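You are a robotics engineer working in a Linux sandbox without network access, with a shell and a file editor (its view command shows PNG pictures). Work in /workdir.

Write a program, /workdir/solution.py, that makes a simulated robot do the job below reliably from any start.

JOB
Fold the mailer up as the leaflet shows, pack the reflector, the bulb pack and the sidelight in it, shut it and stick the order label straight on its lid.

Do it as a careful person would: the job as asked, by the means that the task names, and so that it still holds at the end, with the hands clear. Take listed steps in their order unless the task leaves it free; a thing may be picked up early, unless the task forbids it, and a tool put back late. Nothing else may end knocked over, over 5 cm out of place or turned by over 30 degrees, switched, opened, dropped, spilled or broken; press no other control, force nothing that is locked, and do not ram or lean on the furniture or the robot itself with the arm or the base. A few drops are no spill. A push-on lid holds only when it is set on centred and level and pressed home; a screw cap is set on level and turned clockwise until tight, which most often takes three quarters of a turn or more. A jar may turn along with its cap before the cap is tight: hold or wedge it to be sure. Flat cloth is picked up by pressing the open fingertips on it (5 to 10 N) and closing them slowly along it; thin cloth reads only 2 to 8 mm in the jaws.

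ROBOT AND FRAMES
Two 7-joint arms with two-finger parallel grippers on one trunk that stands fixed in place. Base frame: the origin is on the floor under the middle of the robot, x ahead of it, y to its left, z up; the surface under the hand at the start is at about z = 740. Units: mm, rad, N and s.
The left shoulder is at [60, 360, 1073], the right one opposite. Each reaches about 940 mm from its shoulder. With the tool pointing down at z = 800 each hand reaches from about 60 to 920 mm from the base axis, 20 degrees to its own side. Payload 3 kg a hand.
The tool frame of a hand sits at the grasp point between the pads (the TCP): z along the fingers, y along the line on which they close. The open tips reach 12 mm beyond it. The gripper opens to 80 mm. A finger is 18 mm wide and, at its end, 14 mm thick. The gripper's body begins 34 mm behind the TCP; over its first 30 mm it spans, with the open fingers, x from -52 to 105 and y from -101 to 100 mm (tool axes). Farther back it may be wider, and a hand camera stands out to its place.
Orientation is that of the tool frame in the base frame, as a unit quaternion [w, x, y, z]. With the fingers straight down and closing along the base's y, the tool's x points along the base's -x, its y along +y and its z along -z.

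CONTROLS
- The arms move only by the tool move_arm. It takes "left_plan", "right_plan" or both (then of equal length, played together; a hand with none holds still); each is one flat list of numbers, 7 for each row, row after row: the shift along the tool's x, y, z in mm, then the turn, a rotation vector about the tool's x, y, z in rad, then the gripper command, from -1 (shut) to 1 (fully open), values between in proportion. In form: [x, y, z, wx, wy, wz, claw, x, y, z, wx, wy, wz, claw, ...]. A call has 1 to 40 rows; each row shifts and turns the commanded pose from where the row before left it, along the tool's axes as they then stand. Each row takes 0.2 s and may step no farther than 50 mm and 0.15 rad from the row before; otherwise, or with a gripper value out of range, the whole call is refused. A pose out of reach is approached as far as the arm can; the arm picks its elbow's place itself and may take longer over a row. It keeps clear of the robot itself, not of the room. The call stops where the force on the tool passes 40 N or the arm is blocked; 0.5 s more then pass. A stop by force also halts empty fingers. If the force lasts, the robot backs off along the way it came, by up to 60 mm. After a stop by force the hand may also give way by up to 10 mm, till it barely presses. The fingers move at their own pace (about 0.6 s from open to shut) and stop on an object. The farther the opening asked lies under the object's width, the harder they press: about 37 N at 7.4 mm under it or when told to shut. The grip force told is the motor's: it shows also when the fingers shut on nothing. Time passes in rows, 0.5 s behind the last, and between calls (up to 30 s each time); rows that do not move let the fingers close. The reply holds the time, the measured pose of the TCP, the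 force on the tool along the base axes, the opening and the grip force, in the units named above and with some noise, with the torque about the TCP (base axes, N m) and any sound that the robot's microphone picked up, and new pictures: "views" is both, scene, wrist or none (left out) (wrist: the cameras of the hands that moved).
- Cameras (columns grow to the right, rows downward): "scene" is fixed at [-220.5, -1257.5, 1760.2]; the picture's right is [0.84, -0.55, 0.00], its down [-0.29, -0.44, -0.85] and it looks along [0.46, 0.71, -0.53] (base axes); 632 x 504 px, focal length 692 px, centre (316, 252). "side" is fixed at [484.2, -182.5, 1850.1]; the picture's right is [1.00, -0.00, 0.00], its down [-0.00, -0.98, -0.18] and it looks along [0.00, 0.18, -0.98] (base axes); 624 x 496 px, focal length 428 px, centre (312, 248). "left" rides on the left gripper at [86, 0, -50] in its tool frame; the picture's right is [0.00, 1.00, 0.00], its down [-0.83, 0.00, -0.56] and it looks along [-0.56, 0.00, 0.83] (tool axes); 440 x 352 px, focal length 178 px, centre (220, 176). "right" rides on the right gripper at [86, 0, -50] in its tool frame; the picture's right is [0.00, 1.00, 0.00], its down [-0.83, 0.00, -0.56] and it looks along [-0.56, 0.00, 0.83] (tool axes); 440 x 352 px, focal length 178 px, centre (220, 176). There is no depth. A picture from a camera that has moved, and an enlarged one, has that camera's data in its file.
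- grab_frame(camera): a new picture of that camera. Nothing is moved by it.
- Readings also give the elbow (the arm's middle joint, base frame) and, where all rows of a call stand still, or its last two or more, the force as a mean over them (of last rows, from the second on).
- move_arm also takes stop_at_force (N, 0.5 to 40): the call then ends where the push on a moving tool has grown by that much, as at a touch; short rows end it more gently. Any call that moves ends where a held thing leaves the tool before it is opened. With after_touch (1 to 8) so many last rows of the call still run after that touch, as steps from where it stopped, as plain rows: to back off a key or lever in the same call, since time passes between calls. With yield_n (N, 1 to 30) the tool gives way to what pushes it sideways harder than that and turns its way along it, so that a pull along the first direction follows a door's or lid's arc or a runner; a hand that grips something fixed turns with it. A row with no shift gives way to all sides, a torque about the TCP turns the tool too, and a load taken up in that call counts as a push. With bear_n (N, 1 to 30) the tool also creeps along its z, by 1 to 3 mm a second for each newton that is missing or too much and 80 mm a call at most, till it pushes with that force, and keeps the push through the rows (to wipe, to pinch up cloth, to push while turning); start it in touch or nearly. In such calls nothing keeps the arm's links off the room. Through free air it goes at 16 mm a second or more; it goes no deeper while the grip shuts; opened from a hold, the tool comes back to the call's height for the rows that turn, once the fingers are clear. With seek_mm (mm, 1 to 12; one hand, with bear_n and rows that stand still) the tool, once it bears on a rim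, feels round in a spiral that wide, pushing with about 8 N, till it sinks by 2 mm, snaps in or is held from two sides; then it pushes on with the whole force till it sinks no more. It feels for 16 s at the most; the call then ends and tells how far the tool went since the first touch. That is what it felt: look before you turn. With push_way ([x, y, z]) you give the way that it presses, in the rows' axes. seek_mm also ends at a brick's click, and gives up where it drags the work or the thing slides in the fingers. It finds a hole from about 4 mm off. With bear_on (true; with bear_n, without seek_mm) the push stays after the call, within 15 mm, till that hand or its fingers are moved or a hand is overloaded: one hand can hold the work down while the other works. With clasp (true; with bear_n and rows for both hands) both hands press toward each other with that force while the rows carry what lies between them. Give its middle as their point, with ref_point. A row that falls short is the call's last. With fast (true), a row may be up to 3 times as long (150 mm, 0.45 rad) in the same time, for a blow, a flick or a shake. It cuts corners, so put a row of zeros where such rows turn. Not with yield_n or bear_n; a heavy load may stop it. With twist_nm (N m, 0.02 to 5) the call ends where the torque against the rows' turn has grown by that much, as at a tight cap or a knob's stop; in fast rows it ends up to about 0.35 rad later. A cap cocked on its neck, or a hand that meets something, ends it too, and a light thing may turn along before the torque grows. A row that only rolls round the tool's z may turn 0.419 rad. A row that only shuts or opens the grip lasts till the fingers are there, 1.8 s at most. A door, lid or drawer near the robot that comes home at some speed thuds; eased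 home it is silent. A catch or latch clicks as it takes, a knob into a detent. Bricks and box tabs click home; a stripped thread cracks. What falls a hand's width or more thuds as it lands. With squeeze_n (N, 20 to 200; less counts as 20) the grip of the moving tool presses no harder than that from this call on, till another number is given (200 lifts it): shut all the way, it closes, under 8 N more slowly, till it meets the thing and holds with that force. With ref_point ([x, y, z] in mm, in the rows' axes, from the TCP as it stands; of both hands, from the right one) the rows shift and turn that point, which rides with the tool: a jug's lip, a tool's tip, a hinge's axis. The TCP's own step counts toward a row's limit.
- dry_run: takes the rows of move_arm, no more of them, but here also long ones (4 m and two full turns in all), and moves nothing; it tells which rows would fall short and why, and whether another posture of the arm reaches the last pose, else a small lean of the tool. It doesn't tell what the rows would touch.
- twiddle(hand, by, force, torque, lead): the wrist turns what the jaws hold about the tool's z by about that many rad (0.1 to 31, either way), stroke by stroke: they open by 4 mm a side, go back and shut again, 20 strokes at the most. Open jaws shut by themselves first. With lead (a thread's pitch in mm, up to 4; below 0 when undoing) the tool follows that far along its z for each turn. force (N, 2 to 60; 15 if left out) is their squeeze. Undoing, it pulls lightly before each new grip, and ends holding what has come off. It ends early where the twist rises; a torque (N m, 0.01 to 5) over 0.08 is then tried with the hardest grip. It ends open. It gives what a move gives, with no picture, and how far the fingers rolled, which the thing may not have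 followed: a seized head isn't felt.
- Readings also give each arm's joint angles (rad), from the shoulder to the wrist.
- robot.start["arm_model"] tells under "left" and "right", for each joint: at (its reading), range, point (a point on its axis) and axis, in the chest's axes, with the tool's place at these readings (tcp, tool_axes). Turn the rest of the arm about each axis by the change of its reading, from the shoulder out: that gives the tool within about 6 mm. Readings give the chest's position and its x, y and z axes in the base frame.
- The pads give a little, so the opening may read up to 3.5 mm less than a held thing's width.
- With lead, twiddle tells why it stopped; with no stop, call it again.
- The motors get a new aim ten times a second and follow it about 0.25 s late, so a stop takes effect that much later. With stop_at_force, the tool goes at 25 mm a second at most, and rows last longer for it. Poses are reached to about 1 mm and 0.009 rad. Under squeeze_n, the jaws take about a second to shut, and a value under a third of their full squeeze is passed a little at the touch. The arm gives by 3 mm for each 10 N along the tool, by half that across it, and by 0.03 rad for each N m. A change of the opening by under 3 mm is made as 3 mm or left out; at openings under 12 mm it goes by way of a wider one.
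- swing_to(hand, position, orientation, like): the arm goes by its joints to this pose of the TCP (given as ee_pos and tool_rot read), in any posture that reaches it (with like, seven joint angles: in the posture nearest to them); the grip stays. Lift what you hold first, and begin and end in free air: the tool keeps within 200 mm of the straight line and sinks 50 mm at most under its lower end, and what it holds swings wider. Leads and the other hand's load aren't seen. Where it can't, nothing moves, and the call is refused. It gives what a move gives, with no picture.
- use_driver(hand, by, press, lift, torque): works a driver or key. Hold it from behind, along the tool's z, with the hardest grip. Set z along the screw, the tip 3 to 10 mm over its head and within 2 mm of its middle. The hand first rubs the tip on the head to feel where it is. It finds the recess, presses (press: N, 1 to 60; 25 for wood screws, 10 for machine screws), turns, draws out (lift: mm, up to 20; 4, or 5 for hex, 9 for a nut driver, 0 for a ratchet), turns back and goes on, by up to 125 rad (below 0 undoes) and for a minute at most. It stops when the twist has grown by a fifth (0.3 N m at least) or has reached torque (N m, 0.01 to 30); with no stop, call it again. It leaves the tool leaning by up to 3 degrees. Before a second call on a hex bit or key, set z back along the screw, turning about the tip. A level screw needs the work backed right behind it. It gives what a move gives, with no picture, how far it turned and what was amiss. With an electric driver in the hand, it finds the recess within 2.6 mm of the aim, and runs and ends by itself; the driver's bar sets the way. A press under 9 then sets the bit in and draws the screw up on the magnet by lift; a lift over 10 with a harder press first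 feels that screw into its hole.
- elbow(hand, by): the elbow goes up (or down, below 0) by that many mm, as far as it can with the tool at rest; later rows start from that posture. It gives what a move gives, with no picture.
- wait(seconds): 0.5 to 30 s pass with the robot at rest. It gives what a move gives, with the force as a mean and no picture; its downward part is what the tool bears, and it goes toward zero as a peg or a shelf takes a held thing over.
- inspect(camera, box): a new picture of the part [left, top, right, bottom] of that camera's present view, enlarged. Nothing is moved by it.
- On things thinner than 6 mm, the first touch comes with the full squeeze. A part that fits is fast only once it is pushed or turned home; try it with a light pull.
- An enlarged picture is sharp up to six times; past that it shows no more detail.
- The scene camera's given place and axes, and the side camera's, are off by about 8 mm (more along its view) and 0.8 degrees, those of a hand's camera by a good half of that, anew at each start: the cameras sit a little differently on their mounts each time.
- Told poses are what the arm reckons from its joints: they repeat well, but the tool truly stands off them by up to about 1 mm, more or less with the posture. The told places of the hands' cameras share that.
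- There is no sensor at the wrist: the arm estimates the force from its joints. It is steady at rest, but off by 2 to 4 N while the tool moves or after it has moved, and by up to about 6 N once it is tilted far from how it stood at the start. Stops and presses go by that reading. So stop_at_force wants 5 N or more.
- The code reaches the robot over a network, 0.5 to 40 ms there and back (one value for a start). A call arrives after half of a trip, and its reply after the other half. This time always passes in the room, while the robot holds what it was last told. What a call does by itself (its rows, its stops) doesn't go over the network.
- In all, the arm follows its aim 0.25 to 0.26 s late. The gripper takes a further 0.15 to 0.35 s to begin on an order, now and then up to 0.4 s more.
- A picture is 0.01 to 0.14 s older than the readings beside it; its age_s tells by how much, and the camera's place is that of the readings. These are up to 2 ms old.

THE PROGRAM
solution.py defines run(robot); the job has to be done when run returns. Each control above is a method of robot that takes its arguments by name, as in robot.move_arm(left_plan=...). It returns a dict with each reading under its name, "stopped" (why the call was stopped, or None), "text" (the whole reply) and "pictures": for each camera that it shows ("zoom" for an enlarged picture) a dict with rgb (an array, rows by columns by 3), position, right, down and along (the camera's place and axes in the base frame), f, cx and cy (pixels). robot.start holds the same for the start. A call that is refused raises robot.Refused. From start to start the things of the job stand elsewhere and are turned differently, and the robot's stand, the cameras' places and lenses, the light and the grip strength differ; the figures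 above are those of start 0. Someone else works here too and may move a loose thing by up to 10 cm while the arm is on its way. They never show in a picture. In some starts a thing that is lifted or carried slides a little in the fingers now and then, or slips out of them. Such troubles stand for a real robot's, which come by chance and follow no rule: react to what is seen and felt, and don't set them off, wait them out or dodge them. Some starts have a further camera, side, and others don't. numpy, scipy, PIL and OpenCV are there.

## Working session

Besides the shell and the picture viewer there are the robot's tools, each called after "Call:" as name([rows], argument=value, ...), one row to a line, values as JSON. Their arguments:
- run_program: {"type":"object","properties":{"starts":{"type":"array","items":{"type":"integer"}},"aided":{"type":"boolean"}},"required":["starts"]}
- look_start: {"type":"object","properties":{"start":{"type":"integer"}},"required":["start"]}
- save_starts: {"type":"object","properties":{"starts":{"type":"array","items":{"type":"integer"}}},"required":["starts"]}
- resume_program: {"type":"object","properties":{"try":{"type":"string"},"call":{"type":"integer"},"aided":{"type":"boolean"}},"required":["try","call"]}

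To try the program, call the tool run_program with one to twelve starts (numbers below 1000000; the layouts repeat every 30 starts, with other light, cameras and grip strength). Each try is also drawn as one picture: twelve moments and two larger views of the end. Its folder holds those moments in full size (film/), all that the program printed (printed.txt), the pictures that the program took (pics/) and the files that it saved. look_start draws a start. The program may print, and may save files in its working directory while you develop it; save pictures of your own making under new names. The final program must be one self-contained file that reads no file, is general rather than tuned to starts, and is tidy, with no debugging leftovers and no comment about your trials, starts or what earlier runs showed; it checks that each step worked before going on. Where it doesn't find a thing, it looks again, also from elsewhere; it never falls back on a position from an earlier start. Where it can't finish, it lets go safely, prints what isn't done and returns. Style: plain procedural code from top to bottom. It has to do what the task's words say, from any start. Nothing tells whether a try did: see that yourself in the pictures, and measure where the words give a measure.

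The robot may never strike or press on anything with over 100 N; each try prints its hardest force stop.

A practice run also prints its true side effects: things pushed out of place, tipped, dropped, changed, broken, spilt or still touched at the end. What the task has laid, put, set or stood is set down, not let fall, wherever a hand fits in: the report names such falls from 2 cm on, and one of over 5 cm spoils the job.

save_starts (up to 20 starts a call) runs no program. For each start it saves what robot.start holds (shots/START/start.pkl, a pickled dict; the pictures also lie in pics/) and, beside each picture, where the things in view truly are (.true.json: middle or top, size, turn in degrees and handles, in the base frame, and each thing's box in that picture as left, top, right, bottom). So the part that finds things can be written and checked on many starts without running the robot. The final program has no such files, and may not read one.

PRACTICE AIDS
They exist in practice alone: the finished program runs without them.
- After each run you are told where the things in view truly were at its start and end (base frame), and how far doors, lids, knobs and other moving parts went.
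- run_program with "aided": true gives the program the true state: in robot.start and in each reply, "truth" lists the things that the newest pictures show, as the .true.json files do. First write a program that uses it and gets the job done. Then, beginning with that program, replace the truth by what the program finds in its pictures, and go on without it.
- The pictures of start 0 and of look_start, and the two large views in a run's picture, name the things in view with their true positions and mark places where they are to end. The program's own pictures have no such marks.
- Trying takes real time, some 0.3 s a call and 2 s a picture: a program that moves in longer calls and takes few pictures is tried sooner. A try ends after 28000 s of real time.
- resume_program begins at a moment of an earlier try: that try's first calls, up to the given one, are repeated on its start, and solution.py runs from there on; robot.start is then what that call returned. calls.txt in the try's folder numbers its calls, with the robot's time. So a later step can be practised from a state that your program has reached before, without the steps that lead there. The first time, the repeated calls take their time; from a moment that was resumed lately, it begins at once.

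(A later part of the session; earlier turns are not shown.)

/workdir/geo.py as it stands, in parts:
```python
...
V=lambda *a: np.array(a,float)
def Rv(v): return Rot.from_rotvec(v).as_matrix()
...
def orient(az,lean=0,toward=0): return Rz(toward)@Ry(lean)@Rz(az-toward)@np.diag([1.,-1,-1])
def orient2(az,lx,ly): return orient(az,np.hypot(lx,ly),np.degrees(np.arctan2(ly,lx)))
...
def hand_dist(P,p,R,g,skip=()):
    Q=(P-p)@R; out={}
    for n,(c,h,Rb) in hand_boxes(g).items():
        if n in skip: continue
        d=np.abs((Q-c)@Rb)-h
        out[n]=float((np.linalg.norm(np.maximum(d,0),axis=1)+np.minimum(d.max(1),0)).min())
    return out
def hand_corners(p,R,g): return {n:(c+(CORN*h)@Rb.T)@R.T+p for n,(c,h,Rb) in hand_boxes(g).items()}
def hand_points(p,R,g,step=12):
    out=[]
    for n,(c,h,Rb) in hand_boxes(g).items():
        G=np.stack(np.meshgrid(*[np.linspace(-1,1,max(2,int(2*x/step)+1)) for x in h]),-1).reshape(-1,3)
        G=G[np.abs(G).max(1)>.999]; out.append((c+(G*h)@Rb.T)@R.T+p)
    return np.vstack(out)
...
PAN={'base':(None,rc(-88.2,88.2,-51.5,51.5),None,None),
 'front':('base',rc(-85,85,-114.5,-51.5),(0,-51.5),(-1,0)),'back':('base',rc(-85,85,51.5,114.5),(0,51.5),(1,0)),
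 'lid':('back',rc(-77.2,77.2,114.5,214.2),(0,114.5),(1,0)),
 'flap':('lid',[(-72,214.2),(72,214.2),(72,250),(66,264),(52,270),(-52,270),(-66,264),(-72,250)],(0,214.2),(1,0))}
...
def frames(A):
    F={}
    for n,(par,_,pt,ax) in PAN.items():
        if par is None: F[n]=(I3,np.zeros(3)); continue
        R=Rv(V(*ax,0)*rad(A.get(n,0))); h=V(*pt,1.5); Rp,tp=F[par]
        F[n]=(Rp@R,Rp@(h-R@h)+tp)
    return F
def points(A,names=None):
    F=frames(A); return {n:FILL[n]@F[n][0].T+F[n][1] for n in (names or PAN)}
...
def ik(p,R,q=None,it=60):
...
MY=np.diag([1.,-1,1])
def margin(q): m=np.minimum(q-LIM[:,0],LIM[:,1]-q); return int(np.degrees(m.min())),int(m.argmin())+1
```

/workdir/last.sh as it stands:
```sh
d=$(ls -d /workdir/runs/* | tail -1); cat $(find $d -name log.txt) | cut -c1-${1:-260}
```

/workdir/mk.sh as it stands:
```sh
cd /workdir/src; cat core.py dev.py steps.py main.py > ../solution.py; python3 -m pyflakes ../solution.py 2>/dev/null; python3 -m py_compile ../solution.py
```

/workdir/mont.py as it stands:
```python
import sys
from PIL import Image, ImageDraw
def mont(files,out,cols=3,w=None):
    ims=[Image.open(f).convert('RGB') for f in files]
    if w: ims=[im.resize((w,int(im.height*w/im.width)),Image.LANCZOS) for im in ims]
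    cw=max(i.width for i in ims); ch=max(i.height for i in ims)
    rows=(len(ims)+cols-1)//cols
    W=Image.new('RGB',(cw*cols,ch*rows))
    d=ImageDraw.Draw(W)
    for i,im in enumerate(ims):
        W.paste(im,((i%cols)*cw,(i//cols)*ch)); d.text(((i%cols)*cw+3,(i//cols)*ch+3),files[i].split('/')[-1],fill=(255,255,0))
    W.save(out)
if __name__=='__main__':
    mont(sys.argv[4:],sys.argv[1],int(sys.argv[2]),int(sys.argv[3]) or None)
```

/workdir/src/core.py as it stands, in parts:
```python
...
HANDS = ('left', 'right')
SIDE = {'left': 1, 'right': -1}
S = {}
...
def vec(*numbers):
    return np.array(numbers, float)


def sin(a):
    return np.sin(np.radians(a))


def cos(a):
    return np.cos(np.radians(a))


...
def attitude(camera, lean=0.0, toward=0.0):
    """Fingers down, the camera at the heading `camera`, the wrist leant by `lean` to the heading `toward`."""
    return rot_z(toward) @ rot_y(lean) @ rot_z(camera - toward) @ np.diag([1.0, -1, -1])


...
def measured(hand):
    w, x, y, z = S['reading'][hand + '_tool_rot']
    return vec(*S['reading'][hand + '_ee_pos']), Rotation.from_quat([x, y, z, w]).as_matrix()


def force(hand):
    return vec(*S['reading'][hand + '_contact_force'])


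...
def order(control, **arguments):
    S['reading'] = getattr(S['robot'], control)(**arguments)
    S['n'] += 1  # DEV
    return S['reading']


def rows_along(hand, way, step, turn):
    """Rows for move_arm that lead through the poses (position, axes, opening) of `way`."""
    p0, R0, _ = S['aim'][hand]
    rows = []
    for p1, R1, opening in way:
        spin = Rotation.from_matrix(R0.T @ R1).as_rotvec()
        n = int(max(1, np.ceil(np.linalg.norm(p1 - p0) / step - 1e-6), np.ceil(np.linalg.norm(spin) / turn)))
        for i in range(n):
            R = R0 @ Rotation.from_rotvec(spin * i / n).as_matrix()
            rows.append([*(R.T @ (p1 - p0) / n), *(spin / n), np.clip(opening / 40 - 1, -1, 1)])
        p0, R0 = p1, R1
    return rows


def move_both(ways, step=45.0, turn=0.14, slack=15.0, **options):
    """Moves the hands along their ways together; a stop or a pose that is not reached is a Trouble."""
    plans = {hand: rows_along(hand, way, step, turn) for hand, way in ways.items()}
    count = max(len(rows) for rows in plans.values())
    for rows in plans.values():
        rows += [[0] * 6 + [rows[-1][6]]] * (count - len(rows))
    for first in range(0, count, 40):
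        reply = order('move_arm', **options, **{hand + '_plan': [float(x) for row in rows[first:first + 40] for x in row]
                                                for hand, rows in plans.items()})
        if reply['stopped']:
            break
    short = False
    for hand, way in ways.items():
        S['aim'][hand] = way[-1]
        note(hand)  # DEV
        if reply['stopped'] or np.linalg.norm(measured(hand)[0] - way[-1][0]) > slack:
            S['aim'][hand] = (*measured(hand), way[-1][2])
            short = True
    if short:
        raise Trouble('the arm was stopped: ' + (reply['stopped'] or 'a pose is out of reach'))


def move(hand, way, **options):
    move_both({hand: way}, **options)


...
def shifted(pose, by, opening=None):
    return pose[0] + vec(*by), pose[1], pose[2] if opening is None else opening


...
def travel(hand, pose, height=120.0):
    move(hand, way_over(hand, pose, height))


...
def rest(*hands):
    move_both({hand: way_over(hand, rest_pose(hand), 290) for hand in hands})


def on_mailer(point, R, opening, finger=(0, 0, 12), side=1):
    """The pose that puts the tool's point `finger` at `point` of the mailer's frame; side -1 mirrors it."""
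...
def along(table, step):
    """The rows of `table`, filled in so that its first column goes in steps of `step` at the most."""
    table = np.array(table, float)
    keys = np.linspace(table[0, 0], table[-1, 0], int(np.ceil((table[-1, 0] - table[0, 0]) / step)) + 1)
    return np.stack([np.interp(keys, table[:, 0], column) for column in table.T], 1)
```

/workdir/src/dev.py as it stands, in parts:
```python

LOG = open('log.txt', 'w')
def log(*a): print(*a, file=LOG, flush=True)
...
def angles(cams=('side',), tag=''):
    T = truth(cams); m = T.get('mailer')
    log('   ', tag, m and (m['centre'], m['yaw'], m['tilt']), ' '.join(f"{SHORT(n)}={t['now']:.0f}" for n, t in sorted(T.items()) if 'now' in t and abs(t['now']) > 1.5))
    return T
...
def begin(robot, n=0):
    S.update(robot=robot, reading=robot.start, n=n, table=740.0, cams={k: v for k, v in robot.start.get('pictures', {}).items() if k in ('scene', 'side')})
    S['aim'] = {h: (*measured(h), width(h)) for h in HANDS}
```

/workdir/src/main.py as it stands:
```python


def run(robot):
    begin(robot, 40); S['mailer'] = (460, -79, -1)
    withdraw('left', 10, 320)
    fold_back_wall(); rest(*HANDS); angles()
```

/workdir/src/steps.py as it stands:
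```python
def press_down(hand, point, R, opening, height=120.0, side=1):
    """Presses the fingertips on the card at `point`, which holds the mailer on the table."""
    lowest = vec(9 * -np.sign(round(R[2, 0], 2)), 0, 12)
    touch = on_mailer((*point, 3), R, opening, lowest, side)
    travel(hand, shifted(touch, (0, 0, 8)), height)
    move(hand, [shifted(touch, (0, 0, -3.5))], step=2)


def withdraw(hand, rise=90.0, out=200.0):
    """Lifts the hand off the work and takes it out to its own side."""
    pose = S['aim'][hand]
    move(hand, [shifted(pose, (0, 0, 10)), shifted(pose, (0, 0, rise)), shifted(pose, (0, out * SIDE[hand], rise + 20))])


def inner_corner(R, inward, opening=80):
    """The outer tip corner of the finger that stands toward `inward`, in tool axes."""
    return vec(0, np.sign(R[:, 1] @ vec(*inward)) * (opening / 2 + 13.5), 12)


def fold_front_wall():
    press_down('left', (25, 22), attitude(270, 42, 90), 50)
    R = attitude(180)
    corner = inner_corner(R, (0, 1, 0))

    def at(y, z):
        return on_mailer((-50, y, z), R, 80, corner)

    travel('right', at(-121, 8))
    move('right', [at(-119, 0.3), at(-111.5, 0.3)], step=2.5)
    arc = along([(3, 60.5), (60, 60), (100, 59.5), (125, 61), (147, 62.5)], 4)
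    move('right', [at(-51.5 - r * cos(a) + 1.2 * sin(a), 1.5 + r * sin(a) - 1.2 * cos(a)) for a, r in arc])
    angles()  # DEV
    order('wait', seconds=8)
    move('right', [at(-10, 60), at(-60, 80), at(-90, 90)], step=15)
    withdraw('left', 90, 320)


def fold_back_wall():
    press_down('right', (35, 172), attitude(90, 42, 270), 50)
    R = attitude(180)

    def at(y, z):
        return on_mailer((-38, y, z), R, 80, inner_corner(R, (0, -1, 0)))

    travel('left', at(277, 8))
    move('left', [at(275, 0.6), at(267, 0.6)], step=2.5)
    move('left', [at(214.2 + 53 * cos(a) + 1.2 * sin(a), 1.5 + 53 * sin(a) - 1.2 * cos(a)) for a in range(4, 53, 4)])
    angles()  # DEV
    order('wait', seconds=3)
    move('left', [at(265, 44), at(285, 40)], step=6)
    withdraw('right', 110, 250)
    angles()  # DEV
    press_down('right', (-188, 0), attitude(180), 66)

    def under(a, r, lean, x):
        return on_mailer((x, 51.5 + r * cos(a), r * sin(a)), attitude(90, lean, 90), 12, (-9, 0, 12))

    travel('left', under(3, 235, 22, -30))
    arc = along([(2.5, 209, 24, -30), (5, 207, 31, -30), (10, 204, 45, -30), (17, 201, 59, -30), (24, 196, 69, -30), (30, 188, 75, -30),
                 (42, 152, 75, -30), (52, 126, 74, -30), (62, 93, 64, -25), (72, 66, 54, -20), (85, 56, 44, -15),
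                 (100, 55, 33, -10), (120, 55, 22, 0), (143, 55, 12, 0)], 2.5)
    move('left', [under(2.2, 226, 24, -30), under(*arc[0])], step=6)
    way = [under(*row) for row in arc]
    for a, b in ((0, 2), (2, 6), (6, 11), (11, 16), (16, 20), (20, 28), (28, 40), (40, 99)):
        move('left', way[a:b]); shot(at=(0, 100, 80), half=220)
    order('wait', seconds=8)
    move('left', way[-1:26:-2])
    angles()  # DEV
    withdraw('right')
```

```bash
cd /workdir; ls runs/023*/film | tr '\n' ' '; python3 mont.py tmp/a.png 2 632 runs/023*/pics/083_zoom.png runs/023*/film/$(ls runs/023*/film | tail -1)
```

```text
00_77s.png 01_85s.png 02_85s.png 03_92s.png 04_97s.png 05_102s.png 06_102s.png 07_110s.png 08_116s.png 09_119s.png 10_119s.png 11_122s.png 
```

View /workdir/runs/023_start14/film.png

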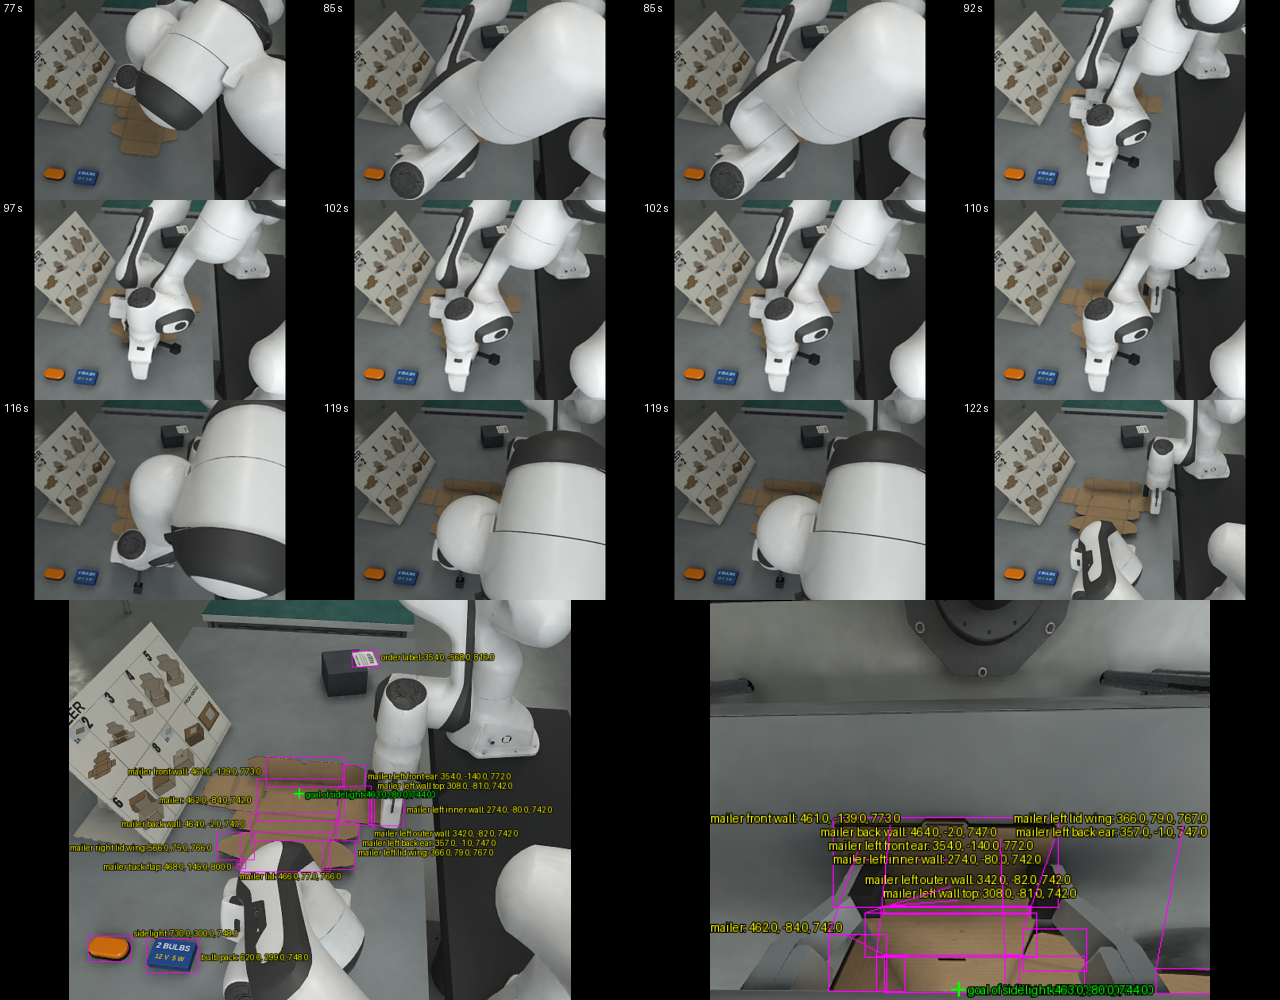

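```bash
cd /workdir; cat > mock.py <<'EOF'
# runs step code against a kinematic mock; prints table / hand-hand / arm-arm clearance and joint margins per call
import geo, numpy as np, sys, pickle, inspect
from geo import V, Rv, MY
from scipy.spatial.transform import Rotation as Rot
def load():
    ns={}; exec(''.join(open(f'/workdir/src/{n}.py').read() for n in ('core','dev','steps')).replace("open('log.txt', 'w')","open('/dev/null','w')"),ns)
    for n in ('angles','shot','note','truth','exact'): ns[n]=lambda *a,**k: None
    return ns
def seg(a,b,n=8): return np.linspace(a,b,n)
class Mock:
    def __init__(s,ns,quiet=False):
        s.ns=ns; s.P={h:[V(470,400*k,1030),geo.orient(180),80.] for h,k in(('left',1),('right',-1))}; s.q={h:None for h in s.P}; s.t=0; s.trace=[]; s.quiet=quiet; s.worst={}
        s.start=s.reading(); s.A=None
    def reading(s):
        r={'stopped':None,'text':'','t':s.t}
        for h,(p,R,g) in s.P.items():
            q=Rot.from_matrix(R).as_quat(); r[h+'_ee_pos']=list(p); r[h+'_tool_rot']=[q[3],*q[:3]]; r[h+'_width']=g; r[h+'_contact_force']=[0,0,0]
        return r
    def arm(s,h):
        p,R,g=s.P[h]; m=MY if h=='right' else np.eye(3)
        s.q[h],e,P=geo.ik(m@p,m@R@m,s.q[h],8 if s.q[h] is not None else 40)
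        pts=np.vstack([seg(P[3],P[4]),seg(P[4],P[6],3),seg(P[6],m@(p-110*R[:,2]),4)])@m
        return e,geo.margin(s.q[h]),pts
    def wait(s,seconds): s.t+=seconds; return s.reading()
    def move_arm(s,left_plan=None,right_plan=None,**k):
        plans={h:np.reshape(v,(-1,7)) for h,v in(('left',left_plan),('right',right_plan)) if v is not None}
        n=len(next(iter(plans.values()))); tab=(99,''); hh=aa=az=999; jm=(99,0); ee=0; pan=(99,)
        for i in range(n):
            for h,rows in plans.items():
                r=rows[i]; assert np.linalg.norm(r[:3])<=50 and np.linalg.norm(r[3:6])<=.15
                p,R,g=s.P[h]; s.P[h]=[p+R@r[:3],R@Rv(r[3:6]),(r[6]+1)*40]
            arms={h:s.arm(h) for h in s.P}
            for h in plans:
                z={n:c[:,2].min()-740 for n,c in geo.hand_corners(*s.P[h]).items() if not n.startswith(('tip','mid','up'))}; kk=min(z,key=z.get); tab=min(tab,(round(z[kk]),kk))
                ee=max(ee,arms[h][0]); jm=min(jm,arms[h][1]); az=min(az,arms[h][2][:11,2].min()-740-60)
            if np.linalg.norm(s.P['left'][0]-s.P['right'][0])<420: hh=min(hh,min(geo.hand_dist(geo.hand_points(*s.P['left'],20),*s.P['right']).values()))
            aa=min(aa,np.linalg.norm(arms['left'][2][:,None]-arms['right'][2][None],axis=2).min()-115)
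            s.trace.append({h:tuple(v) for h,v in s.P.items()})
        s.t+=.2*n+.5
        fr=[f for f in inspect.stack() if f.function not in('move_arm','order','move_both','move','travel','grip')][0]
        bad=tab[0]<6 or hh<22 or aa<15 or jm[0]<6 or ee>3 or az<10
        if bad or not s.quiet: print(f"{'!!' if bad else '  '}{fr.function[:16]:16} {'+'.join(h[0] for h in plans)} n{n} t{s.t:.0f} table{tab} hands {hh:.0f} arms {aa:.0f} wrist {az:.0f} joint{jm} err {ee:.0f}")
        return s.reading()
def start(mailer,quiet=False):
    ns=load(); m=Mock(ns,quiet); ns['begin'](m); ns['S']['mailer']=mailer; return ns,m
EOF
python3 - <<'EOF'
s=open('/workdir/src/steps.py').read()
s=s.replace("(5, 207, 31, -30), (10, 204, 45, -30), (17, 201, 59, -30), (24, 196, 69, -30), (30, 188, 75, -30),","(5, 207, 33, -30), (10, 204, 43, -30), (17, 201, 53, -30), (24, 196, 63, -30), (30, 188, 70, -30),")
s=s.replace("""    lowest = vec(9 * -np.sign(round(R[2, 0], 2)), 0, 12)
    touch = on_mailer((*point, 3), R, opening, lowest, side)
""","""    lowest = vec(6 * -np.sign(round(R[2, 0], 2)), 0, 9)
    touch = on_mailer((*point, 6), R, opening, lowest, side)
""").replace("shifted(touch, (0, 0, -3.5))","shifted(touch, (0, 0, -4))")
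open('/workdir/src/steps.py','w').write(s)
EOF
cat > tmp/t2.py <<'EOF'
import sys; sys.path.insert(0,'/workdir')
import mock
for x,y,q in ((460,-80,0),(660,-80,1),(660,50,1),(440,50,1)):
    print(x,y); ns,m=mock.start((x,y,0),q); ns['fold_front_wall'](); ns['fold_back_wall']()
EOF
time python3 tmp/t2.py
```

```text
460 -80
  press_down       l n18 t4 table(23, 'black') hands 224 arms 334 wrist 39 joint(24, 4) err 0
  press_down       l n6 t6 table(11, 'black') hands 999 arms 348 wrist 27 joint(56, 4) err 0
  fold_front_wall  r n10 t8 table(54, 'b1') hands 69 arms 162 wrist 60 joint(11, 4) err 0
  fold_front_wall  r n7 t10 table(46, 'b1') hands 61 arms 153 wrist 52 joint(15, 4) err 0
!!fold_front_wall  r n37 t18 table(49, 'b1') hands 2 arms 45 wrist 55 joint(15, 4) err 0
!!fold_front_wall  r n9 t28 table(94, 'b1') hands 14 arms 50 wrist 100 joint(13, 4) err 0
  withdraw         l n11 t31 table(21, 'black') hands 45 arms 132 wrist 37 joint(28, 4) err 0
  press_down       r n18 t35 table(23, 'black') hands 96 arms 192 wrist 39 joint(13, 4) err 0
  press_down       r n6 t37 table(11, 'black') hands 120 arms 207 wrist 27 joint(56, 2) err 0
  fold_back_wall   l n18 t41 table(54, 'b1') hands 40 arms 126 wrist 60 joint(13, 4) err 0
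  fold_back_wall   l n8 t43 table(47, 'b1') hands 35 arms 115 wrist 53 joint(17, 4) err 0
  fold_back_wall   l n13 t46 table(50, 'b1') hands 33 arms 99 wrist 56 joint(17, 4) err 0
  fold_back_wall   l n7 t51 table(86, 'b1') hands 33 arms 104 wrist 92 joint(15, 4) err 0
  withdraw         r n10 t54 table(21, 'black') hands 44 arms 131 wrist 37 joint(31, 4) err 0
  press_down       r n18 t58 table(57, 'b1') hands 167 arms 255 wrist 63 joint(8, 4) err 0
  press_down       r n6 t59 table(45, 'b1') hands 169 arms 256 wrist 51 joint(12, 4) err 0
  fold_back_wall   l n18 t64 table(28, 'cam') hands 166 arms 233 wrist 53 joint(13, 4) err 0
  fold_back_wall   l n5 t65 table(20, 'cam') hands 173 arms 216 wrist 47 joint(26, 4) err 0
  fold_back_wall   l n3 t66 table(11, 'cam') hands 173 arms 216 wrist 47 joint(28, 4) err 0
  fold_back_wall   l n4 t67 table(8, 'cam') hands 178 arms 250 wrist 49 joint(26, 4) err 0
  fold_back_wall   l n5 t69 table(12, 'cam') hands 163 arms 250 wrist 59 joint(26, 4) err 0
  fold_back_wall   l n5 t70 table(11, 'cam') hands 120 arms 211 wrist 64 joint(27, 4) err 0
  fold_back_wall   l n4 t72 table(9, 'cam') hands 86 arms 179 wrist 62 joint(29, 4) err 0
  fold_back_wall   l n8 t74 table(9, 'cam') hands 41 arms 128 wrist 62 joint(31, 4) err 0
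  fold_back_wall   l n12 t77 table(14, 'cam') hands 41 arms 90 wrist 62 joint(38, 4) err 0
  fold_back_wall   l n18 t81 table(48, 'cam') hands 36 arms 58 wrist 81 joint(45, 4) err 0
  fold_back_wall   l n16 t92 table(14, 'cam') hands 36 arms 58 wrist 63 joint(37, 4) err 0
!!withdraw         r n8 t95 table(55, 'b1') hands 41 arms 128 wrist 61 joint(0, 4) err 182
660 -80
!!fold_front_wall  r n37 t18 table(49, 'b1') hands 2 arms 53 wrist 55 joint(51, 4) err 0
!!fold_front_wall  r n9 t29 table(94, 'b1') hands 14 arms 60 wrist 100 joint(50, 4) err 0
660 50
!!fold_front_wall  r n37 t19 table(49, 'b1') hands 2 arms 49 wrist 55 joint(57, 2) err 0
!!fold_front_wall  r n9 t29 table(94, 'b1') hands 14 arms 55 wrist 100 joint(58, 2) err 0
440 50
!!fold_front_wall  r n37 t18 table(49, 'b1') hands 2 arms 44 wrist 55 joint(22, 4) err 0
!!fold_front_wall  r n9 t29 table(94, 'b1') hands 14 arms 50 wrist 100 joint(22, 4) err 0
!!withdraw         r n8 t95 table(55, 'b1') hands 41 arms 128 wrist 61 joint(0, 4) err 44
real	0m7.515s
user	0m7.626s
sys	0m0.056s
```

```bash
cd /workdir; python3 - <<'EOF'
s=open('/workdir/src/steps.py').read()
i=s.index('def withdraw'); j=s.index('def inner_corner')
s=s[:i]+'''def withdraw(hand, height=130.0):
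    """Lifts the hand off the work and takes it out to its own side."""
    p, R, opening = S['aim'][hand]
    z = max(p[2] + 10, S['table'] + height)
    aside = vec(np.clip(p[0], 480, 650), S['mailer'][1] + 310 * SIDE[hand], z)
    move(hand, [(p + vec(0, 0, 10), R, opening), (vec(p[0], p[1], z), R, opening), (aside, R, opening)])


'''+s[j:]
s=s.replace("withdraw('left', 90, 320)","withdraw('left')").replace("withdraw('right', 110, 250)","withdraw('right')")
s=s.replace("press_down('left', (25, 22)","press_down('left', (25, 26)")
s=s.replace('''    R = attitude(180)
    corner = inner_corner(R, (0, 1, 0))

    def at(y, z):
        return on_mailer((-50, y, z), R, 80, corner)
''','''
    def at(y, z, lean=0.0):
        R = attitude(180, lean, 270)
        return on_mailer((-50, y, z), R, 80, inner_corner(R, (0, 1, 0)))
''').replace("[(3, 60.5), (60, 60), (100, 59.5), (125, 61), (147, 62.5)]","[(3, 60.5, 0), (60, 60, 0), (100, 59.5, 12), (125, 61, 14), (147, 62.5, 14)]").replace("- 1.2 * cos(a)) for a, r in arc]","- 1.2 * cos(a), lean) for a, r, lean in arc]").replace("[at(-10, 60), at(-60, 80), at(-90, 90)]","[at(-10, 60, 14), at(-60, 80, 8), at(-90, 90)]")
open('/workdir/src/steps.py','w').write(s)
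open('src/main.py','w').write('''

def run(robot):
    begin(robot, 51); S['mailer'] = (463, -81, 0)
    raise_back_wall(); rest(*HANDS); angles()
''')
s=open('/workdir/src/steps.py').read()
s=s.replace("def fold_back_wall","def lift_flap_edge").replace("    angles()  # DEV\n    press_down('right', (-188","\n\ndef raise_back_wall():\n    press_down('right', (-188")
open('/workdir/src/steps.py','w').write(s)
EOF
sed -i "s/ns\['fold_back_wall'\]()/ns['lift_flap_edge'](); ns['raise_back_wall']()/; s/-80,0)/-80,1)/" tmp/t2.py; python3 tmp/t2.py; sh mk.sh
```

```text
460 -80
!!fold_front_wall  r n37 t18 table(44, 'b1') hands 21 arms 74 wrist 55 joint(14, 4) err 0
!!press_down       r n18 t59 table(57, 'b1') hands 169 arms 255 wrist 63 joint(5, 4) err 0
!!withdraw         r n13 t97 table(55, 'b1') hands 41 arms 128 wrist 61 joint(5, 4) err 0
660 -80
!!fold_front_wall  r n37 t18 table(44, 'b1') hands 21 arms 78 wrist 55 joint(51, 4) err 0
660 50
!!fold_front_wall  r n37 t19 table(44, 'b1') hands 21 arms 78 wrist 55 joint(56, 2) err 0
440 50
!!fold_front_wall  r n37 t18 table(44, 'b1') hands 21 arms 73 wrist 55 joint(22, 4) err 0
```

Call:
resume_program(try="023_start14", call=51, aided=true)

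```text
start 14: the program ran to its end; ended at 157 s after 27 calls; force stops 0; side effects: none; picture: runs/024_start14/film.png
truly, at the start (base frame, mm): mailer middle [422.0, -136.0, 741.0], turned 14.0 degrees; reflector middle [491.0, 263.0, 748.0], turned -117.0 degrees; mailer inside top [421.0, -132.0, 743.0], turned 14.0 degrees; bulb pack middle [568.0, 80.0, 748.0], turned 176.0 degrees; sidelight middle [398.0, 197.0, 748.0], turned -158.0 degrees; order label middle [354.0, -568.0, 816.0], turned -75.0 degrees; mailer front wall middle [441.0, -216.0, 741.0], turned to 0.0 degrees (shut 90.0, open 0.0); mailer left front ear middle [337.0, -241.0, 741.0], turned to -0.0 degrees (shut 90.0, open 0.0); mailer right front ear middle [545.0, -190.0, 741.0], turned to -0.0 degrees (shut 90.0, open 0.0); mailer left outer wall middle [305.0, -165.0, 741.0], turned to -0.0 degrees (shut 90.0, open 0.0); label feeder middle [406.0, -554.0, 777.0], turned -75.0 degrees; mailer left wall top middle [271.0, -173.0, 741.0], turned to -0.0 degrees (shut 90.0, open 0.0); mailer right outer wall middle [538.0, -108.0, 741.0], turned to -0.0 degrees (shut 90.0, open 0.0); mailer left inner wall middle [238.0, -181.0, 741.0], turned to -0.0 degrees (shut 90.0, open 0.0); mailer right wall top middle [572.0, -99.0, 741.0], turned to -0.0 degrees (shut 90.0, open 0.0); mailer back wall middle [402.0, -55.0, 741.0], turned to -0.0 degrees (shut 90.0, open 0.0)
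truly, at the end (base frame, mm): mailer middle [463.0, -83.0, 742.0], turned -1.0 degrees; reflector middle [519.0, 399.0, 748.0], turned -1.0 degrees; mailer inside top [463.0, -79.0, 743.0], turned -1.0 degrees; bulb pack middle [620.0, 299.0, 748.0], turned 180.0 degrees; sidelight middle [730.0, 300.0, 748.0], turned 178.0 degrees; order label middle [354.0, -568.0, 816.0], turned -75.0 degrees; label feeder middle [406.0, -554.0, 777.0], turned -75.0 degrees; mailer tuck flap middle [463.0, -80.0, 919.0], turned to 23.7 degrees (shut 90.0, open 0.0); mailer front wall middle [462.0, -140.0, 772.0], turned to 81.5 degrees (shut 90.0, open 0.0); mailer right front ear middle [569.0, -145.0, 771.0], turned to -8.7 degrees (shut 90.0, open 0.0); mailer left front ear middle [355.0, -141.0, 771.0], turned to -8.7 degrees (shut 90.0, open 0.0); mailer lid middle [464.0, -44.0, 852.0], turned to 23.1 degrees (shut 90.0, open 0.0); mailer right lid wing middle [564.0, -46.0, 851.0], turned to 0.1 degrees (shut 90.0, open 0.0); mailer left lid wing middle [364.0, -43.0, 851.0], turned to 0.0 degrees (shut 90.0, open 0.0); mailer right outer wall middle [583.0, -86.0, 742.0], turned to 0.0 degrees (shut 90.0, open 0.0); mailer left outer wall middle [343.0, -81.0, 742.0], turned to 0.0 degrees (shut 90.0, open 0.0)
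truly, parts that move: mailer front wall turns from 90 (shut) to 0 (open) degrees: 0 at the start, 0 to 85.1 on the way, 81.5 at the end; mailer left front ear turns from 90 (shut) to 0 (open) degrees: -0 at the start, -8.7 to -0 on the way, -8.7 at the end; mailer right front ear turns from 90 (shut) to 0 (open) degrees: -0 at the start, -8.7 to -0 on the way, -8.7 at the end; mailer left outer wall turns from 90 (shut) to 0 (open) degrees: -0 at the start, -1.4 to 2.5 on the way, 0 at the end; mailer left wall top turns from 90 (shut) to 0 (open) degrees: -0 at the start, -0.4 to 1.6 on the way, -0.3 at the end; mailer right outer wall turns from 90 (shut) to 0 (open) degrees: -0 at the start, -0 to -0 on the way, 0 at the end; mailer left inner wall turns from 90 (shut) to 0 (open) degrees: -0 at the start, -0 to 2 on the way, 0.4 at the end; mailer right wall top turns from 90 (shut) to 0 (open) degrees: -0 at the start, -0 to -0 on the way, 0 at the end
```

```bash
cd /workdir; sh last.sh; ls runs/024*/pics | grep png | tr '\n' ' '
```

```text
#52 t111 r p -188 -1 11 e -0.2 1.0 0.5 F -1 -0 -0 w66 
#53 t112 r p -188 -1 3 e -0.2 1.0 -4.3 F 2 -4 14 w66 
#54 t117 l p -30 294 9 e 0.1 0.5 0.3 F -2 1 1 w12 
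#55 t118 l p -30 269 5 e 0.1 -0.2 0.4 F -1 4 0 w12 
#56 t119 l p -30 265 13 e 0.3 0.5 0.2 F -0 1 1 w12 
    shot#58 ([463.0, -81.0, 742.0], 0.0, 0) fw=85 lfe=-9 tf=26
#59 t121 l p -30 252 44 e -0.2 0.2 0.5 F -1 0 0 w12 
    shot#60 ([463.0, -81.0, 742.0], 0.0, 0) bw=6 fw=85 lfe=-9 l=5 tf=28
#61 t123 l p -30 225 79 e 0.1 0.7 0.6 F -3 2 1 w12 
    shot#62 ([463.0, -81.0, 749.0], 0.0, 2) bw=14 fw=85 lfe=-9 liw=2 lwt=2 l=11 tf=28
#63 t125 l p -28 179 93 e -2.2 -1.9 0.0 F -0 8 6 w11 
    shot#64 ([463.0, -81.0, 745.0], 0.0, 3) bw=22 lfe=-9 low=2 l=26 tf=24
#65 t126 l p -30 140 92 e -0.1 0.2 0.3 F -4 4 3 w12 
    shot#66 ([463.0, -81.0, 742.0], 0.0, 0) bw=25 lfe=-9 l=45 tf=24
#67 t128 l p -22 82 61 e 0.5 1.0 0.2 F -4 3 4 w12 
    shot#68 ([463.0, -82.0, 741.0], -1.0, 0) bw=66 lfe=-9 l=34 tf=24
#69 t131 l p -11 50 49 e 0.4 0.2 0.5 F -1 4 1 w12 
    shot#70 ([463.0, -82.0, 742.0], -1.0, 0) bw=100 fw=85 lfe=-9 l=27
#71 t136 l p -1 17 35 e 0.7 -0.9 -3.8 F -1 10 11 w12 
    shot#72 ([463.0, -83.0, 741.0], -1.0, 0) bw=141 fw=82 lbe=-6 lfe=-9 l=18 rbe=-6
#74 t149 l p -23 82 62 e 1.2 0.8 -0.4 F -2 -0 1 w12 
     ([463.0, -83.0, 742.0], -1.0, 0) bw=86 lfe=-9 l=23
#76 t152 r p 17 -311 118 e 0.4 0.8 0.2 F 1 -0 -0 w66 
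#77 t157 l p 7 481 277 e 0.1 0.0 0.8 F 1 -1 -1 w80 
#77 t157 r p 6 -320 278 e 0.5 1.0 0.3 F 1 -0 -0 w80 
     ([463.0, -83.0, 742.0], -1.0, 0) fw=82 lfe=-9 l=23 rfe=-9 tf=24
073_side.png 081_scene.png 082_zoom.png 084_zoom.png 086_zoom.png 088_zoom.png 091_zoom.png 093_zoom.png 095_zoom.png 098_zoom.png 102_side.png 106_side.png 
```

```bash
cd /workdir; python3 - <<'EOF'
s=open('/workdir/src/steps.py').read()
i=s.index('    def under'); 
s=s[:i]+'''    def under(x, y, z, lean):
        return on_mailer((x, y, z), attitude(90, lean, 90), 12, (-9, 0, 12))

    if 'skip' not in S:  # DEV
      travel('left', under(-30, 286, 12, 22))
      move('left', [under(-30, 277, 9, 24), under(-30, 260, 9, 24)], step=6)
    lift = along([(0, 260, 9, 24), (2, 257, 18, 33), (5, 251, 36, 43), (8, 243, 56, 52), (11, 232, 70, 58)], 1)
    slide = along([(0, 232, 70, 58), (9, 202, 74, 61), (18, 180, 87, 68), (27, 158, 94, 72), (36, 136, 90, 70),
                   (45, 112, 80, 64), (54, 90, 68, 58), (60, 74, 61, 53)], 1)
    arc = along([(72, 60, 50), (85, 56, 44), (100, 55, 33), (120, 55, 22), (143, 55, 12)], 4)
    way = [under(-30, *row[1:]) for row in lift]
    way += [under(-55 + 22 * abs((k + 1) % 6 - 3), y, z, lean) for k, y, z, lean in slide]
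    way += [under(0, 51.5 + r * cos(a), r * sin(a), lean) for a, r, lean in arc]
    for a, b in ((0, 12), (12, 22), (22, 31), (31, 40), (40, 49), (49, 58), (58, 73), (73, 199)):
        move('left', way[a:b]); angles()
    order('wait', seconds=8)
    move('left', way[-1:72:-2])
    angles()  # DEV
    withdraw('right')
'''
s=s.replace("    press_down('right', (-188, 0), attitude(180), 66)","    if 'skip' not in S: press_down('right', (-188, 0), attitude(180), 66)")
open('/workdir/src/steps.py','w').write(s)
open('src/main.py','w').write('''

def run(robot):
    begin(robot, 55); S['mailer'] = (463, -81, 0); S['skip']=1
    raise_back_wall(); rest(*HANDS); angles()
''')
EOF
python3 tmp/t2.py | head -8; sh mk.sh
```

```text
460 -80
!!fold_front_wall  r n37 t18 table(44, 'b1') hands 21 arms 74 wrist 55 joint(14, 4) err 0
!!press_down       r n18 t59 table(57, 'b1') hands 169 arms 255 wrist 63 joint(5, 4) err 0
!!raise_back_wall  l n15 t84 table(10, 'cam') hands 18 arms 111 wrist 60 joint(30, 4) err 0
!!withdraw         r n13 t102 table(55, 'b1') hands 61 arms 129 wrist 61 joint(5, 4) err 0
660 -80
!!fold_front_wall  r n37 t18 table(44, 'b1') hands 21 arms 78 wrist 55 joint(51, 4) err 0
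!!raise_back_wall  l n15 t84 table(10, 'cam') hands 18 arms 111 wrist 60 joint(51, 2) err 0
```

Call:
resume_program(try="024_start14", call=55, aided=true)

```text
start 14: the program ran to its end; ended at 163 s after 22 calls; force stops 0; side effects: none; picture: runs/025_start14/film.png
truly, at the start (base frame, mm): mailer middle [422.0, -136.0, 741.0], turned 14.0 degrees; reflector middle [491.0, 263.0, 748.0], turned -117.0 degrees; mailer inside top [421.0, -132.0, 743.0], turned 14.0 degrees; bulb pack middle [568.0, 80.0, 748.0], turned 176.0 degrees; sidelight middle [398.0, 197.0, 748.0], turned -158.0 degrees; order label middle [354.0, -568.0, 816.0], turned -75.0 degrees; mailer front wall middle [441.0, -216.0, 741.0], turned to 0.0 degrees (shut 90.0, open 0.0); mailer left front ear middle [337.0, -241.0, 741.0], turned to -0.0 degrees (shut 90.0, open 0.0); mailer right front ear middle [545.0, -190.0, 741.0], turned to -0.0 degrees (shut 90.0, open 0.0); mailer left outer wall middle [305.0, -165.0, 741.0], turned to -0.0 degrees (shut 90.0, open 0.0); label feeder middle [406.0, -554.0, 777.0], turned -75.0 degrees; mailer left wall top middle [271.0, -173.0, 741.0], turned to -0.0 degrees (shut 90.0, open 0.0); mailer right outer wall middle [538.0, -108.0, 741.0], turned to -0.0 degrees (shut 90.0, open 0.0); mailer left inner wall middle [238.0, -181.0, 741.0], turned to -0.0 degrees (shut 90.0, open 0.0); mailer right wall top middle [572.0, -99.0, 741.0], turned to -0.0 degrees (shut 90.0, open 0.0); mailer back wall middle [402.0, -55.0, 741.0], turned to -0.0 degrees (shut 90.0, open 0.0)
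truly, at the end (base frame, mm): mailer middle [464.0, -89.0, 742.0], turned -2.0 degrees; reflector middle [519.0, 399.0, 748.0], turned -1.0 degrees; mailer inside top [464.0, -85.0, 743.0], turned -2.0 degrees; bulb pack middle [620.0, 299.0, 748.0], turned 180.0 degrees; sidelight middle [730.0, 300.0, 748.0], turned 178.0 degrees; order label middle [354.0, -568.0, 816.0], turned -75.0 degrees; label feeder middle [406.0, -554.0, 777.0], turned -75.0 degrees; mailer front wall middle [462.0, -143.0, 773.0], turned to 84.9 degrees (shut 90.0, open 0.0); mailer right front ear middle [569.0, -150.0, 771.0], turned to -8.7 degrees (shut 90.0, open 0.0); mailer left front ear middle [355.0, -142.0, 771.0], turned to -9.1 degrees (shut 90.0, open 0.0); mailer tuck flap middle [467.0, -26.0, 929.0], turned to 24.1 degrees (shut 90.0, open 0.0); mailer lid middle [467.0, -22.0, 853.0], turned to 3.8 degrees (shut 90.0, open 0.0); mailer right lid wing middle [567.0, -26.0, 853.0], turned to 0.1 degrees (shut 90.0, open 0.0); mailer left lid wing middle [367.0, -18.0, 853.0], turned to 0.0 degrees (shut 90.0, open 0.0); mailer right outer wall middle [584.0, -93.0, 741.0], turned to 0.0 degrees (shut 90.0, open 0.0); mailer right wall top middle [619.0, -95.0, 742.0], turned to 0.5 degrees (shut 90.0, open 0.0)
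truly, parts that move: mailer front wall turns from 90 (shut) to 0 (open) degrees: 0 at the start, 0 to 85 on the way, 84.9 at the end; mailer left front ear turns from 90 (shut) to 0 (open) degrees: -0 at the start, -9.2 to -0 on the way, -9.1 at the end; mailer right front ear turns from 90 (shut) to 0 (open) degrees: -0 at the start, -8.7 to -0 on the way, -8.7 at the end; mailer left outer wall turns from 90 (shut) to 0 (open) degrees: -0 at the start, -2.2 to 6.7 on the way, 0 at the end; mailer left wall top turns from 90 (shut) to 0 (open) degrees: -0 at the start, -0.4 to 6.1 on the way, -0.3 at the end; mailer right outer wall turns from 90 (shut) to 0 (open) degrees: -0 at the start, -0 to -0 on the way, 0 at the end; mailer left inner wall turns from 90 (shut) to 0 (open) degrees: -0 at the start, -0 to 6.7 on the way, 0.3 at the end; mailer right wall top turns from 90 (shut) to 0 (open) degrees: -0 at the start, -0 to 0.5 on the way, 0.5 at the end
```

```bash
cd /workdir; sh last.sh
```

```text
#56 t121 l p -30 237 63 e 0.2 -0.1 -0.7 F -2 1 0 w12 
     ([463.0, -81.0, 743.0], 0.0, 0) bw=11 lfe=-9 l=8 tf=28
#58 t124 l p -33 206 67 e 0.1 0.4 -0.4 F -3 2 2 w12 
     ([462.0, -81.0, 752.0], 0.0, 4) bw=16 lfe=-9 liw=2 lwt=2 l=12 tf=23
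#60 t126 l p -10 183 80 e -0.6 -0.0 -1.1 F 0 3 3 w12 
     ([462.0, -84.0, 760.0], -1.0, 10) bw=21 lbe=2 lfe=-9 low=6 lwt=2 l=15 tf=26
#62 t128 l p -33 160 86 e 0.3 0.5 -0.5 F -5 0 2 w12 
     ([460.0, -84.0, 775.0], -1.0, 12) bw=27 lfe=-9 liw=7 lwt=6 l=13 tf=27
#64 t131 l p -11 139 83 e 0.0 -0.0 -1.1 F 0 2 3 w12 
     ([462.0, -86.0, 761.0], -2.0, 10) bw=36 lfe=-9 low=7 lwt=2 l=12 tf=25
#66 t133 l p -34 115 73 e 0.7 0.5 -0.8 F -3 1 2 w12 
     ([464.0, -86.0, 745.0], -2.0, 0) bw=46 lfe=-9 liw=2 low=-2 l=13 tf=25
#68 t137 l p -10 79 54 e -0.6 0.1 -0.5 F 2 4 3 w12 
     ([464.0, -87.0, 748.0], -2.0, 3) bw=65 lfe=-9 low=2 l=8
#70 t142 l p -0 17 35 e 0.1 -0.9 -3.5 F -2 6 5 w12 
     ([464.0, -89.0, 741.0], -2.0, 0) bw=137 fw=85 lbe=-2 lfe=-9 l=4 rbe=-2
#73 t153 l p -1 75 51 e 1.4 1.2 -0.6 F -2 0 2 w12 
     ([464.0, -89.0, 742.0], -2.0, 0) bw=81 lfe=-9 l=4
#75 t157 r p 16 -309 112 e 0.7 -0.7 5.6 F 1 0 1 w66 
#76 t163 l p 7 482 277 e 0.3 -0.9 1.0 F -0 -0 -2 w80 
#76 t163 r p 7 -319 273 e -0.5 -0.1 5.4 F 0 -2 2 w80 
     ([464.0, -89.0, 742.0], -2.0, 0) fw=85 lfe=-9 l=4 rfe=-9 tf=24
```

```bash
cd /workdir; cat > tmp/ear.py <<'EOF'
import sys; sys.path.insert(0,'/workdir')
from geo import *
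import geo
from scipy.optimize import differential_evolution
np.set_printoptions(precision=1,suppress=True,linewidth=200)
def finger_pts(sg,g):
    out=[]
    for z,o in ((12,13.5),(6,13.5),(0,13.5),(-5.5,13.5),(-11,17),(-17,20.5),(-23,24),(-34,24)):
        w=7 if z==12 else 9
        out+=[(x,sg*(g/2+y),z) for x in(-w,0,w) for y in(0,o/2,o)]
    return np.array(out,float)
def place(A,name,R,sg,g,r,z):
    """tip-end centre of the pushing finger at distance r along the panel and height z, touching its outer face"""
    Rf,tf=frames(A)[name]; n=-Rf[:,2]; e=Rf[:,0]; hx=PAN[name][2][0]
    h=Rf@V(hx,51.5,1.5)+tf; u=Rf[:,1]*np.sign(Rf[2,1]); h=h+u*(0-h[2])/u[2]
    c=h+e*r+u*z; off=V(0,sg*(g/2+6.75),12); p=c-R@off
    F=(finger_pts(sg,g)@R.T+p-tf)@Rf
    poly=np.array(PAN[name][1],np.float32); ins=np.array([cv2.pointPolygonTest(poly,(float(a),float(b)),True) for a,b in F[:,:2]])
    ok=ins>0
    if not ok.any(): return p,-99,0,0
    k=np.argmax(np.where(ok,F[:,2],-1e9)); p=p+n*F[k,2]
    near=ok&(F[:,2]>F[k,2]-2)
    return p,ins[near].max(),F[near,0].max()-hx,k
HOLD=(V(-55,-51.5,45)-12*orient(180,25,180)[:,2],orient(180,25,180),3)
HP=hand_points(*HOLD,18)
def clear(A,name,p,R,sg,g,names):
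    P=points(A,names); own=('tipp','midp','mid2p','upp') if sg>0 else ('tipm','midm','mid2m','upm')
    res={}
    for n,Q in P.items():
        Q=Q[np.linalg.norm(Q-p,axis=1)<230]
        if len(Q): 
            d=hand_dist(Q,p,R,g,own if n==name else ()); k=min(d,key=d.get); res[n+':'+k]=d[k]-1.5
    res['table']=min(c[:,2].min() for c in hand_corners(p,R,g).values())
    res['holder']=min(hand_dist(HP,p,R,g).values())-18
    return res
if __name__=='__main__':
    fam=sys.argv[1]; names=['ebR','back','lid','wR','flap','front','efR','oR','iR']
    base=dict(front=90,back=84,lid=5,flap=22,efR=92)
    keys=[-10,40,90,125,158]
    def path(x,ths):
        K=x[1:].reshape(5,5); g=x[0]; out=[]
        for th in ths:
            az,lx,ly,r,z=[np.interp(th,keys,K[:,i]) for i in range(5)]
            A=dict(base,ebR=th); R=orient2(az,lx,ly); sg=SG
            p,ins,rc_,k=place(A,'ebR',R,sg,g,r,z); out.append((th,A,p,R,g,ins,rc_,(az,lx,ly,r,z)))
        return out
    def cost(x):
        c=0;w=99
        for th,A,p,R,g,ins,rc_,_ in path(x,[-10,15,40,65,90,108,125,142,158]):
            m=min(min(clear(A,'ebR',p,R,SG,g,names).values()),ins*1.5,(rc_-18)*1.0); c+=np.exp(-min(m,16)/4)
        K=x[1:].reshape(5,5); return np.log(c)+2e-5*(np.diff(K[:,:3],axis=0)**2).sum()
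    if fam=='ccw':
        SG=1; x0=[80, 180,45,0,33,28, 195,42,-10,33,28, 230,25,-20,33,28, 260,10,-22,33,28, 270,0,-25,33,30]
    else:
        SG=-1; x0=[60, 0,35,0,33,42, -25,30,-15,33,42, -60,15,-22,33,38, -85,5,-22,33,32, -90,0,-25,33,30]
    x=np.array(x0,float); sig=np.array([6]+[8,4,4,2,3]*5,float); rng=np.random.default_rng(0); best=cost(x)
    import time; t=time.time()
    while time.time()-t<150:
        y=x+sig*rng.normal(size=26)*(rng.random(26)<.2); y[0]=np.clip(y[0],0,80); c=cost(y)
        if c<best: x,best=y,c
    print(fam,best,np.round(x).astype(int).tolist())
    for th,A,p,R,g,ins,rc_,par in path(x,[-10,15,40,65,90,108,125,142,158]):
        c=clear(A,'ebR',p,R,SG,g,names); print(th,np.array(par),p+R@V(0,SG*(g/2+6.75),12),'ins %.0f r %.0f'%(ins,rc_),[(k,round(c[k])) for k in sorted(c,key=c.get)[:3]])
EOF
python3 -c "
from geo import *
print(orient(180)[:,1],orient(0)[:,1])"
export OMP_NUM_THREADS=1; python3 tmp/ear.py ccw > tmp/o1 & python3 tmp/ear.py cw > tmp/o2; wait; cat tmp/o1 tmp/o2
```

```text
[1.2246468e-16 1.0000000e+00 0.0000000e+00] [ 0. -1.  0.]
ccw -0.1425662165247504 [80, 175, 38, -8, 34, 32, 170, 63, -7, 35, 35, 179, 18, -20, 42, 40, 249, -10, -26, 34, 43, 252, 2, -25, 35, 35]
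-10 [175.   37.7  -7.9  33.9  31.6] [116.   73.5  29.4] ins 7 r 46 [('wR:b2', 11), ('efR:tipm', 12), ('oR:tipm', 14)]
15 [172.3  50.6  -7.5  34.3  33.4] [120.6  55.1  33.2] ins 15 r 45 [('efR:tipm', 15), ('front:tipm', 17), ('oR:tipm', 22)]
40 [169.7  63.5  -7.   34.7  35.2] [117.4  39.7  36.6] ins 9 r 38 [('efR:tipm', 14), ('front:tipm', 14), ('iR:black', 14)]
65 [174.1  40.7 -13.2  38.3  37.8] [110.3  25.   40.8] ins 4 r 44 [('wR:b2', 7), ('front:tipm', 8), ('efR:tipm', 8)]
90 [178.6  18.  -19.5  41.8  40.5] [93.2 14.  44.6] ins 6 r 42 [('wR:b1', 8), ('front:b1', 8), ('table', 10)]
108 [214.8   3.5 -22.8  37.5  41.7] [83.8 16.8 45.5] ins 6 r 39 [('oR:tipm', 9), ('efR:tipp', 9), ('table', 9)]
125 [249.  -10.1 -25.9  33.5  42.8] [73.4 23.2 46. ] ins 8 r 35 [('holder', 12), ('efR:tipp', 16), ('lid:b1', 19)]
142 [250.6  -4.1 -25.5  34.4  38.9] [64.1 26.5 41.7] ins 9 r 34 [('holder', 14), ('efR:b1', 14), ('lid:b1', 18)]
158 [252.    1.6 -25.1  35.1  35.2] [56.2 32.7 37.4] ins 10 r 36 [('wR:black', 11), ('efR:b1', 12), ('back:tipp', 12)]
cw -0.22574471402980253 [63, 1, 36, -8, 41, 38, -16, 41, 2, 37, 40, -83, 40, -29, 27, 38, -100, 46, -31, 32, 39, -98, 37, -32, 33, 36]
-10 [ 0.8 35.7 -7.7 41.3 38.3] [124.   72.   36.4] ins 6 r 46 [('wR:black', 10), ('oR:tipp', 18), ('table', 20)]
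15 [-7.5 38.2 -3.  39.  39.1] [125.   54.4  39. ] ins 8 r 44 [('wR:b2', 15), ('efR:tipp', 23), ('iR:cam', 27)]
40 [-15.9  40.7   1.6  36.6  39.9] [119.1  39.4  41.4] ins 7 r 37 [('efR:tipp', 11), ('wR:b2', 14), ('front:tipp', 16)]
65 [-49.5  40.3 -13.6  31.7  39. ] [106.   30.4  41.5] ins 10 r 40 [('efR:tipp', 13), ('wR:black', 15), ('front:tipp', 16)]
90 [-83.2  39.8 -28.9  26.8  38.2] [92.3 28.7 40.8] ins 13 r 35 [('wR:black', 15), ('back:tipm', 20), ('efR:tipm', 20)]
108 [-92.1  42.8 -29.8  29.2  38.6] [81.8 25.8 41.5] ins 10 r 38 [('wR:black', 15), ('efR:midm', 15), ('oR:b1', 18)]
125 [-100.5   45.6  -30.7   31.5   38.9] [72.  26.2 41.8] ins 8 r 35 [('efR:mid2m', 12), ('wR:black', 12), ('oR:b1', 13)]
142 [-99.   41.1 -31.5  32.2  37.3] [64.  29.9 39.8] ins 8 r 31 [('efR:b1', 9), ('wR:black', 10), ('lid:black', 12)]
158 [-97.7  36.8 -32.3  32.9  35.8] [57.2 36.1 37.6] ins 15 r 34 [('wR:black', 6), ('holder', 6), ('efR:b1', 7)]
```

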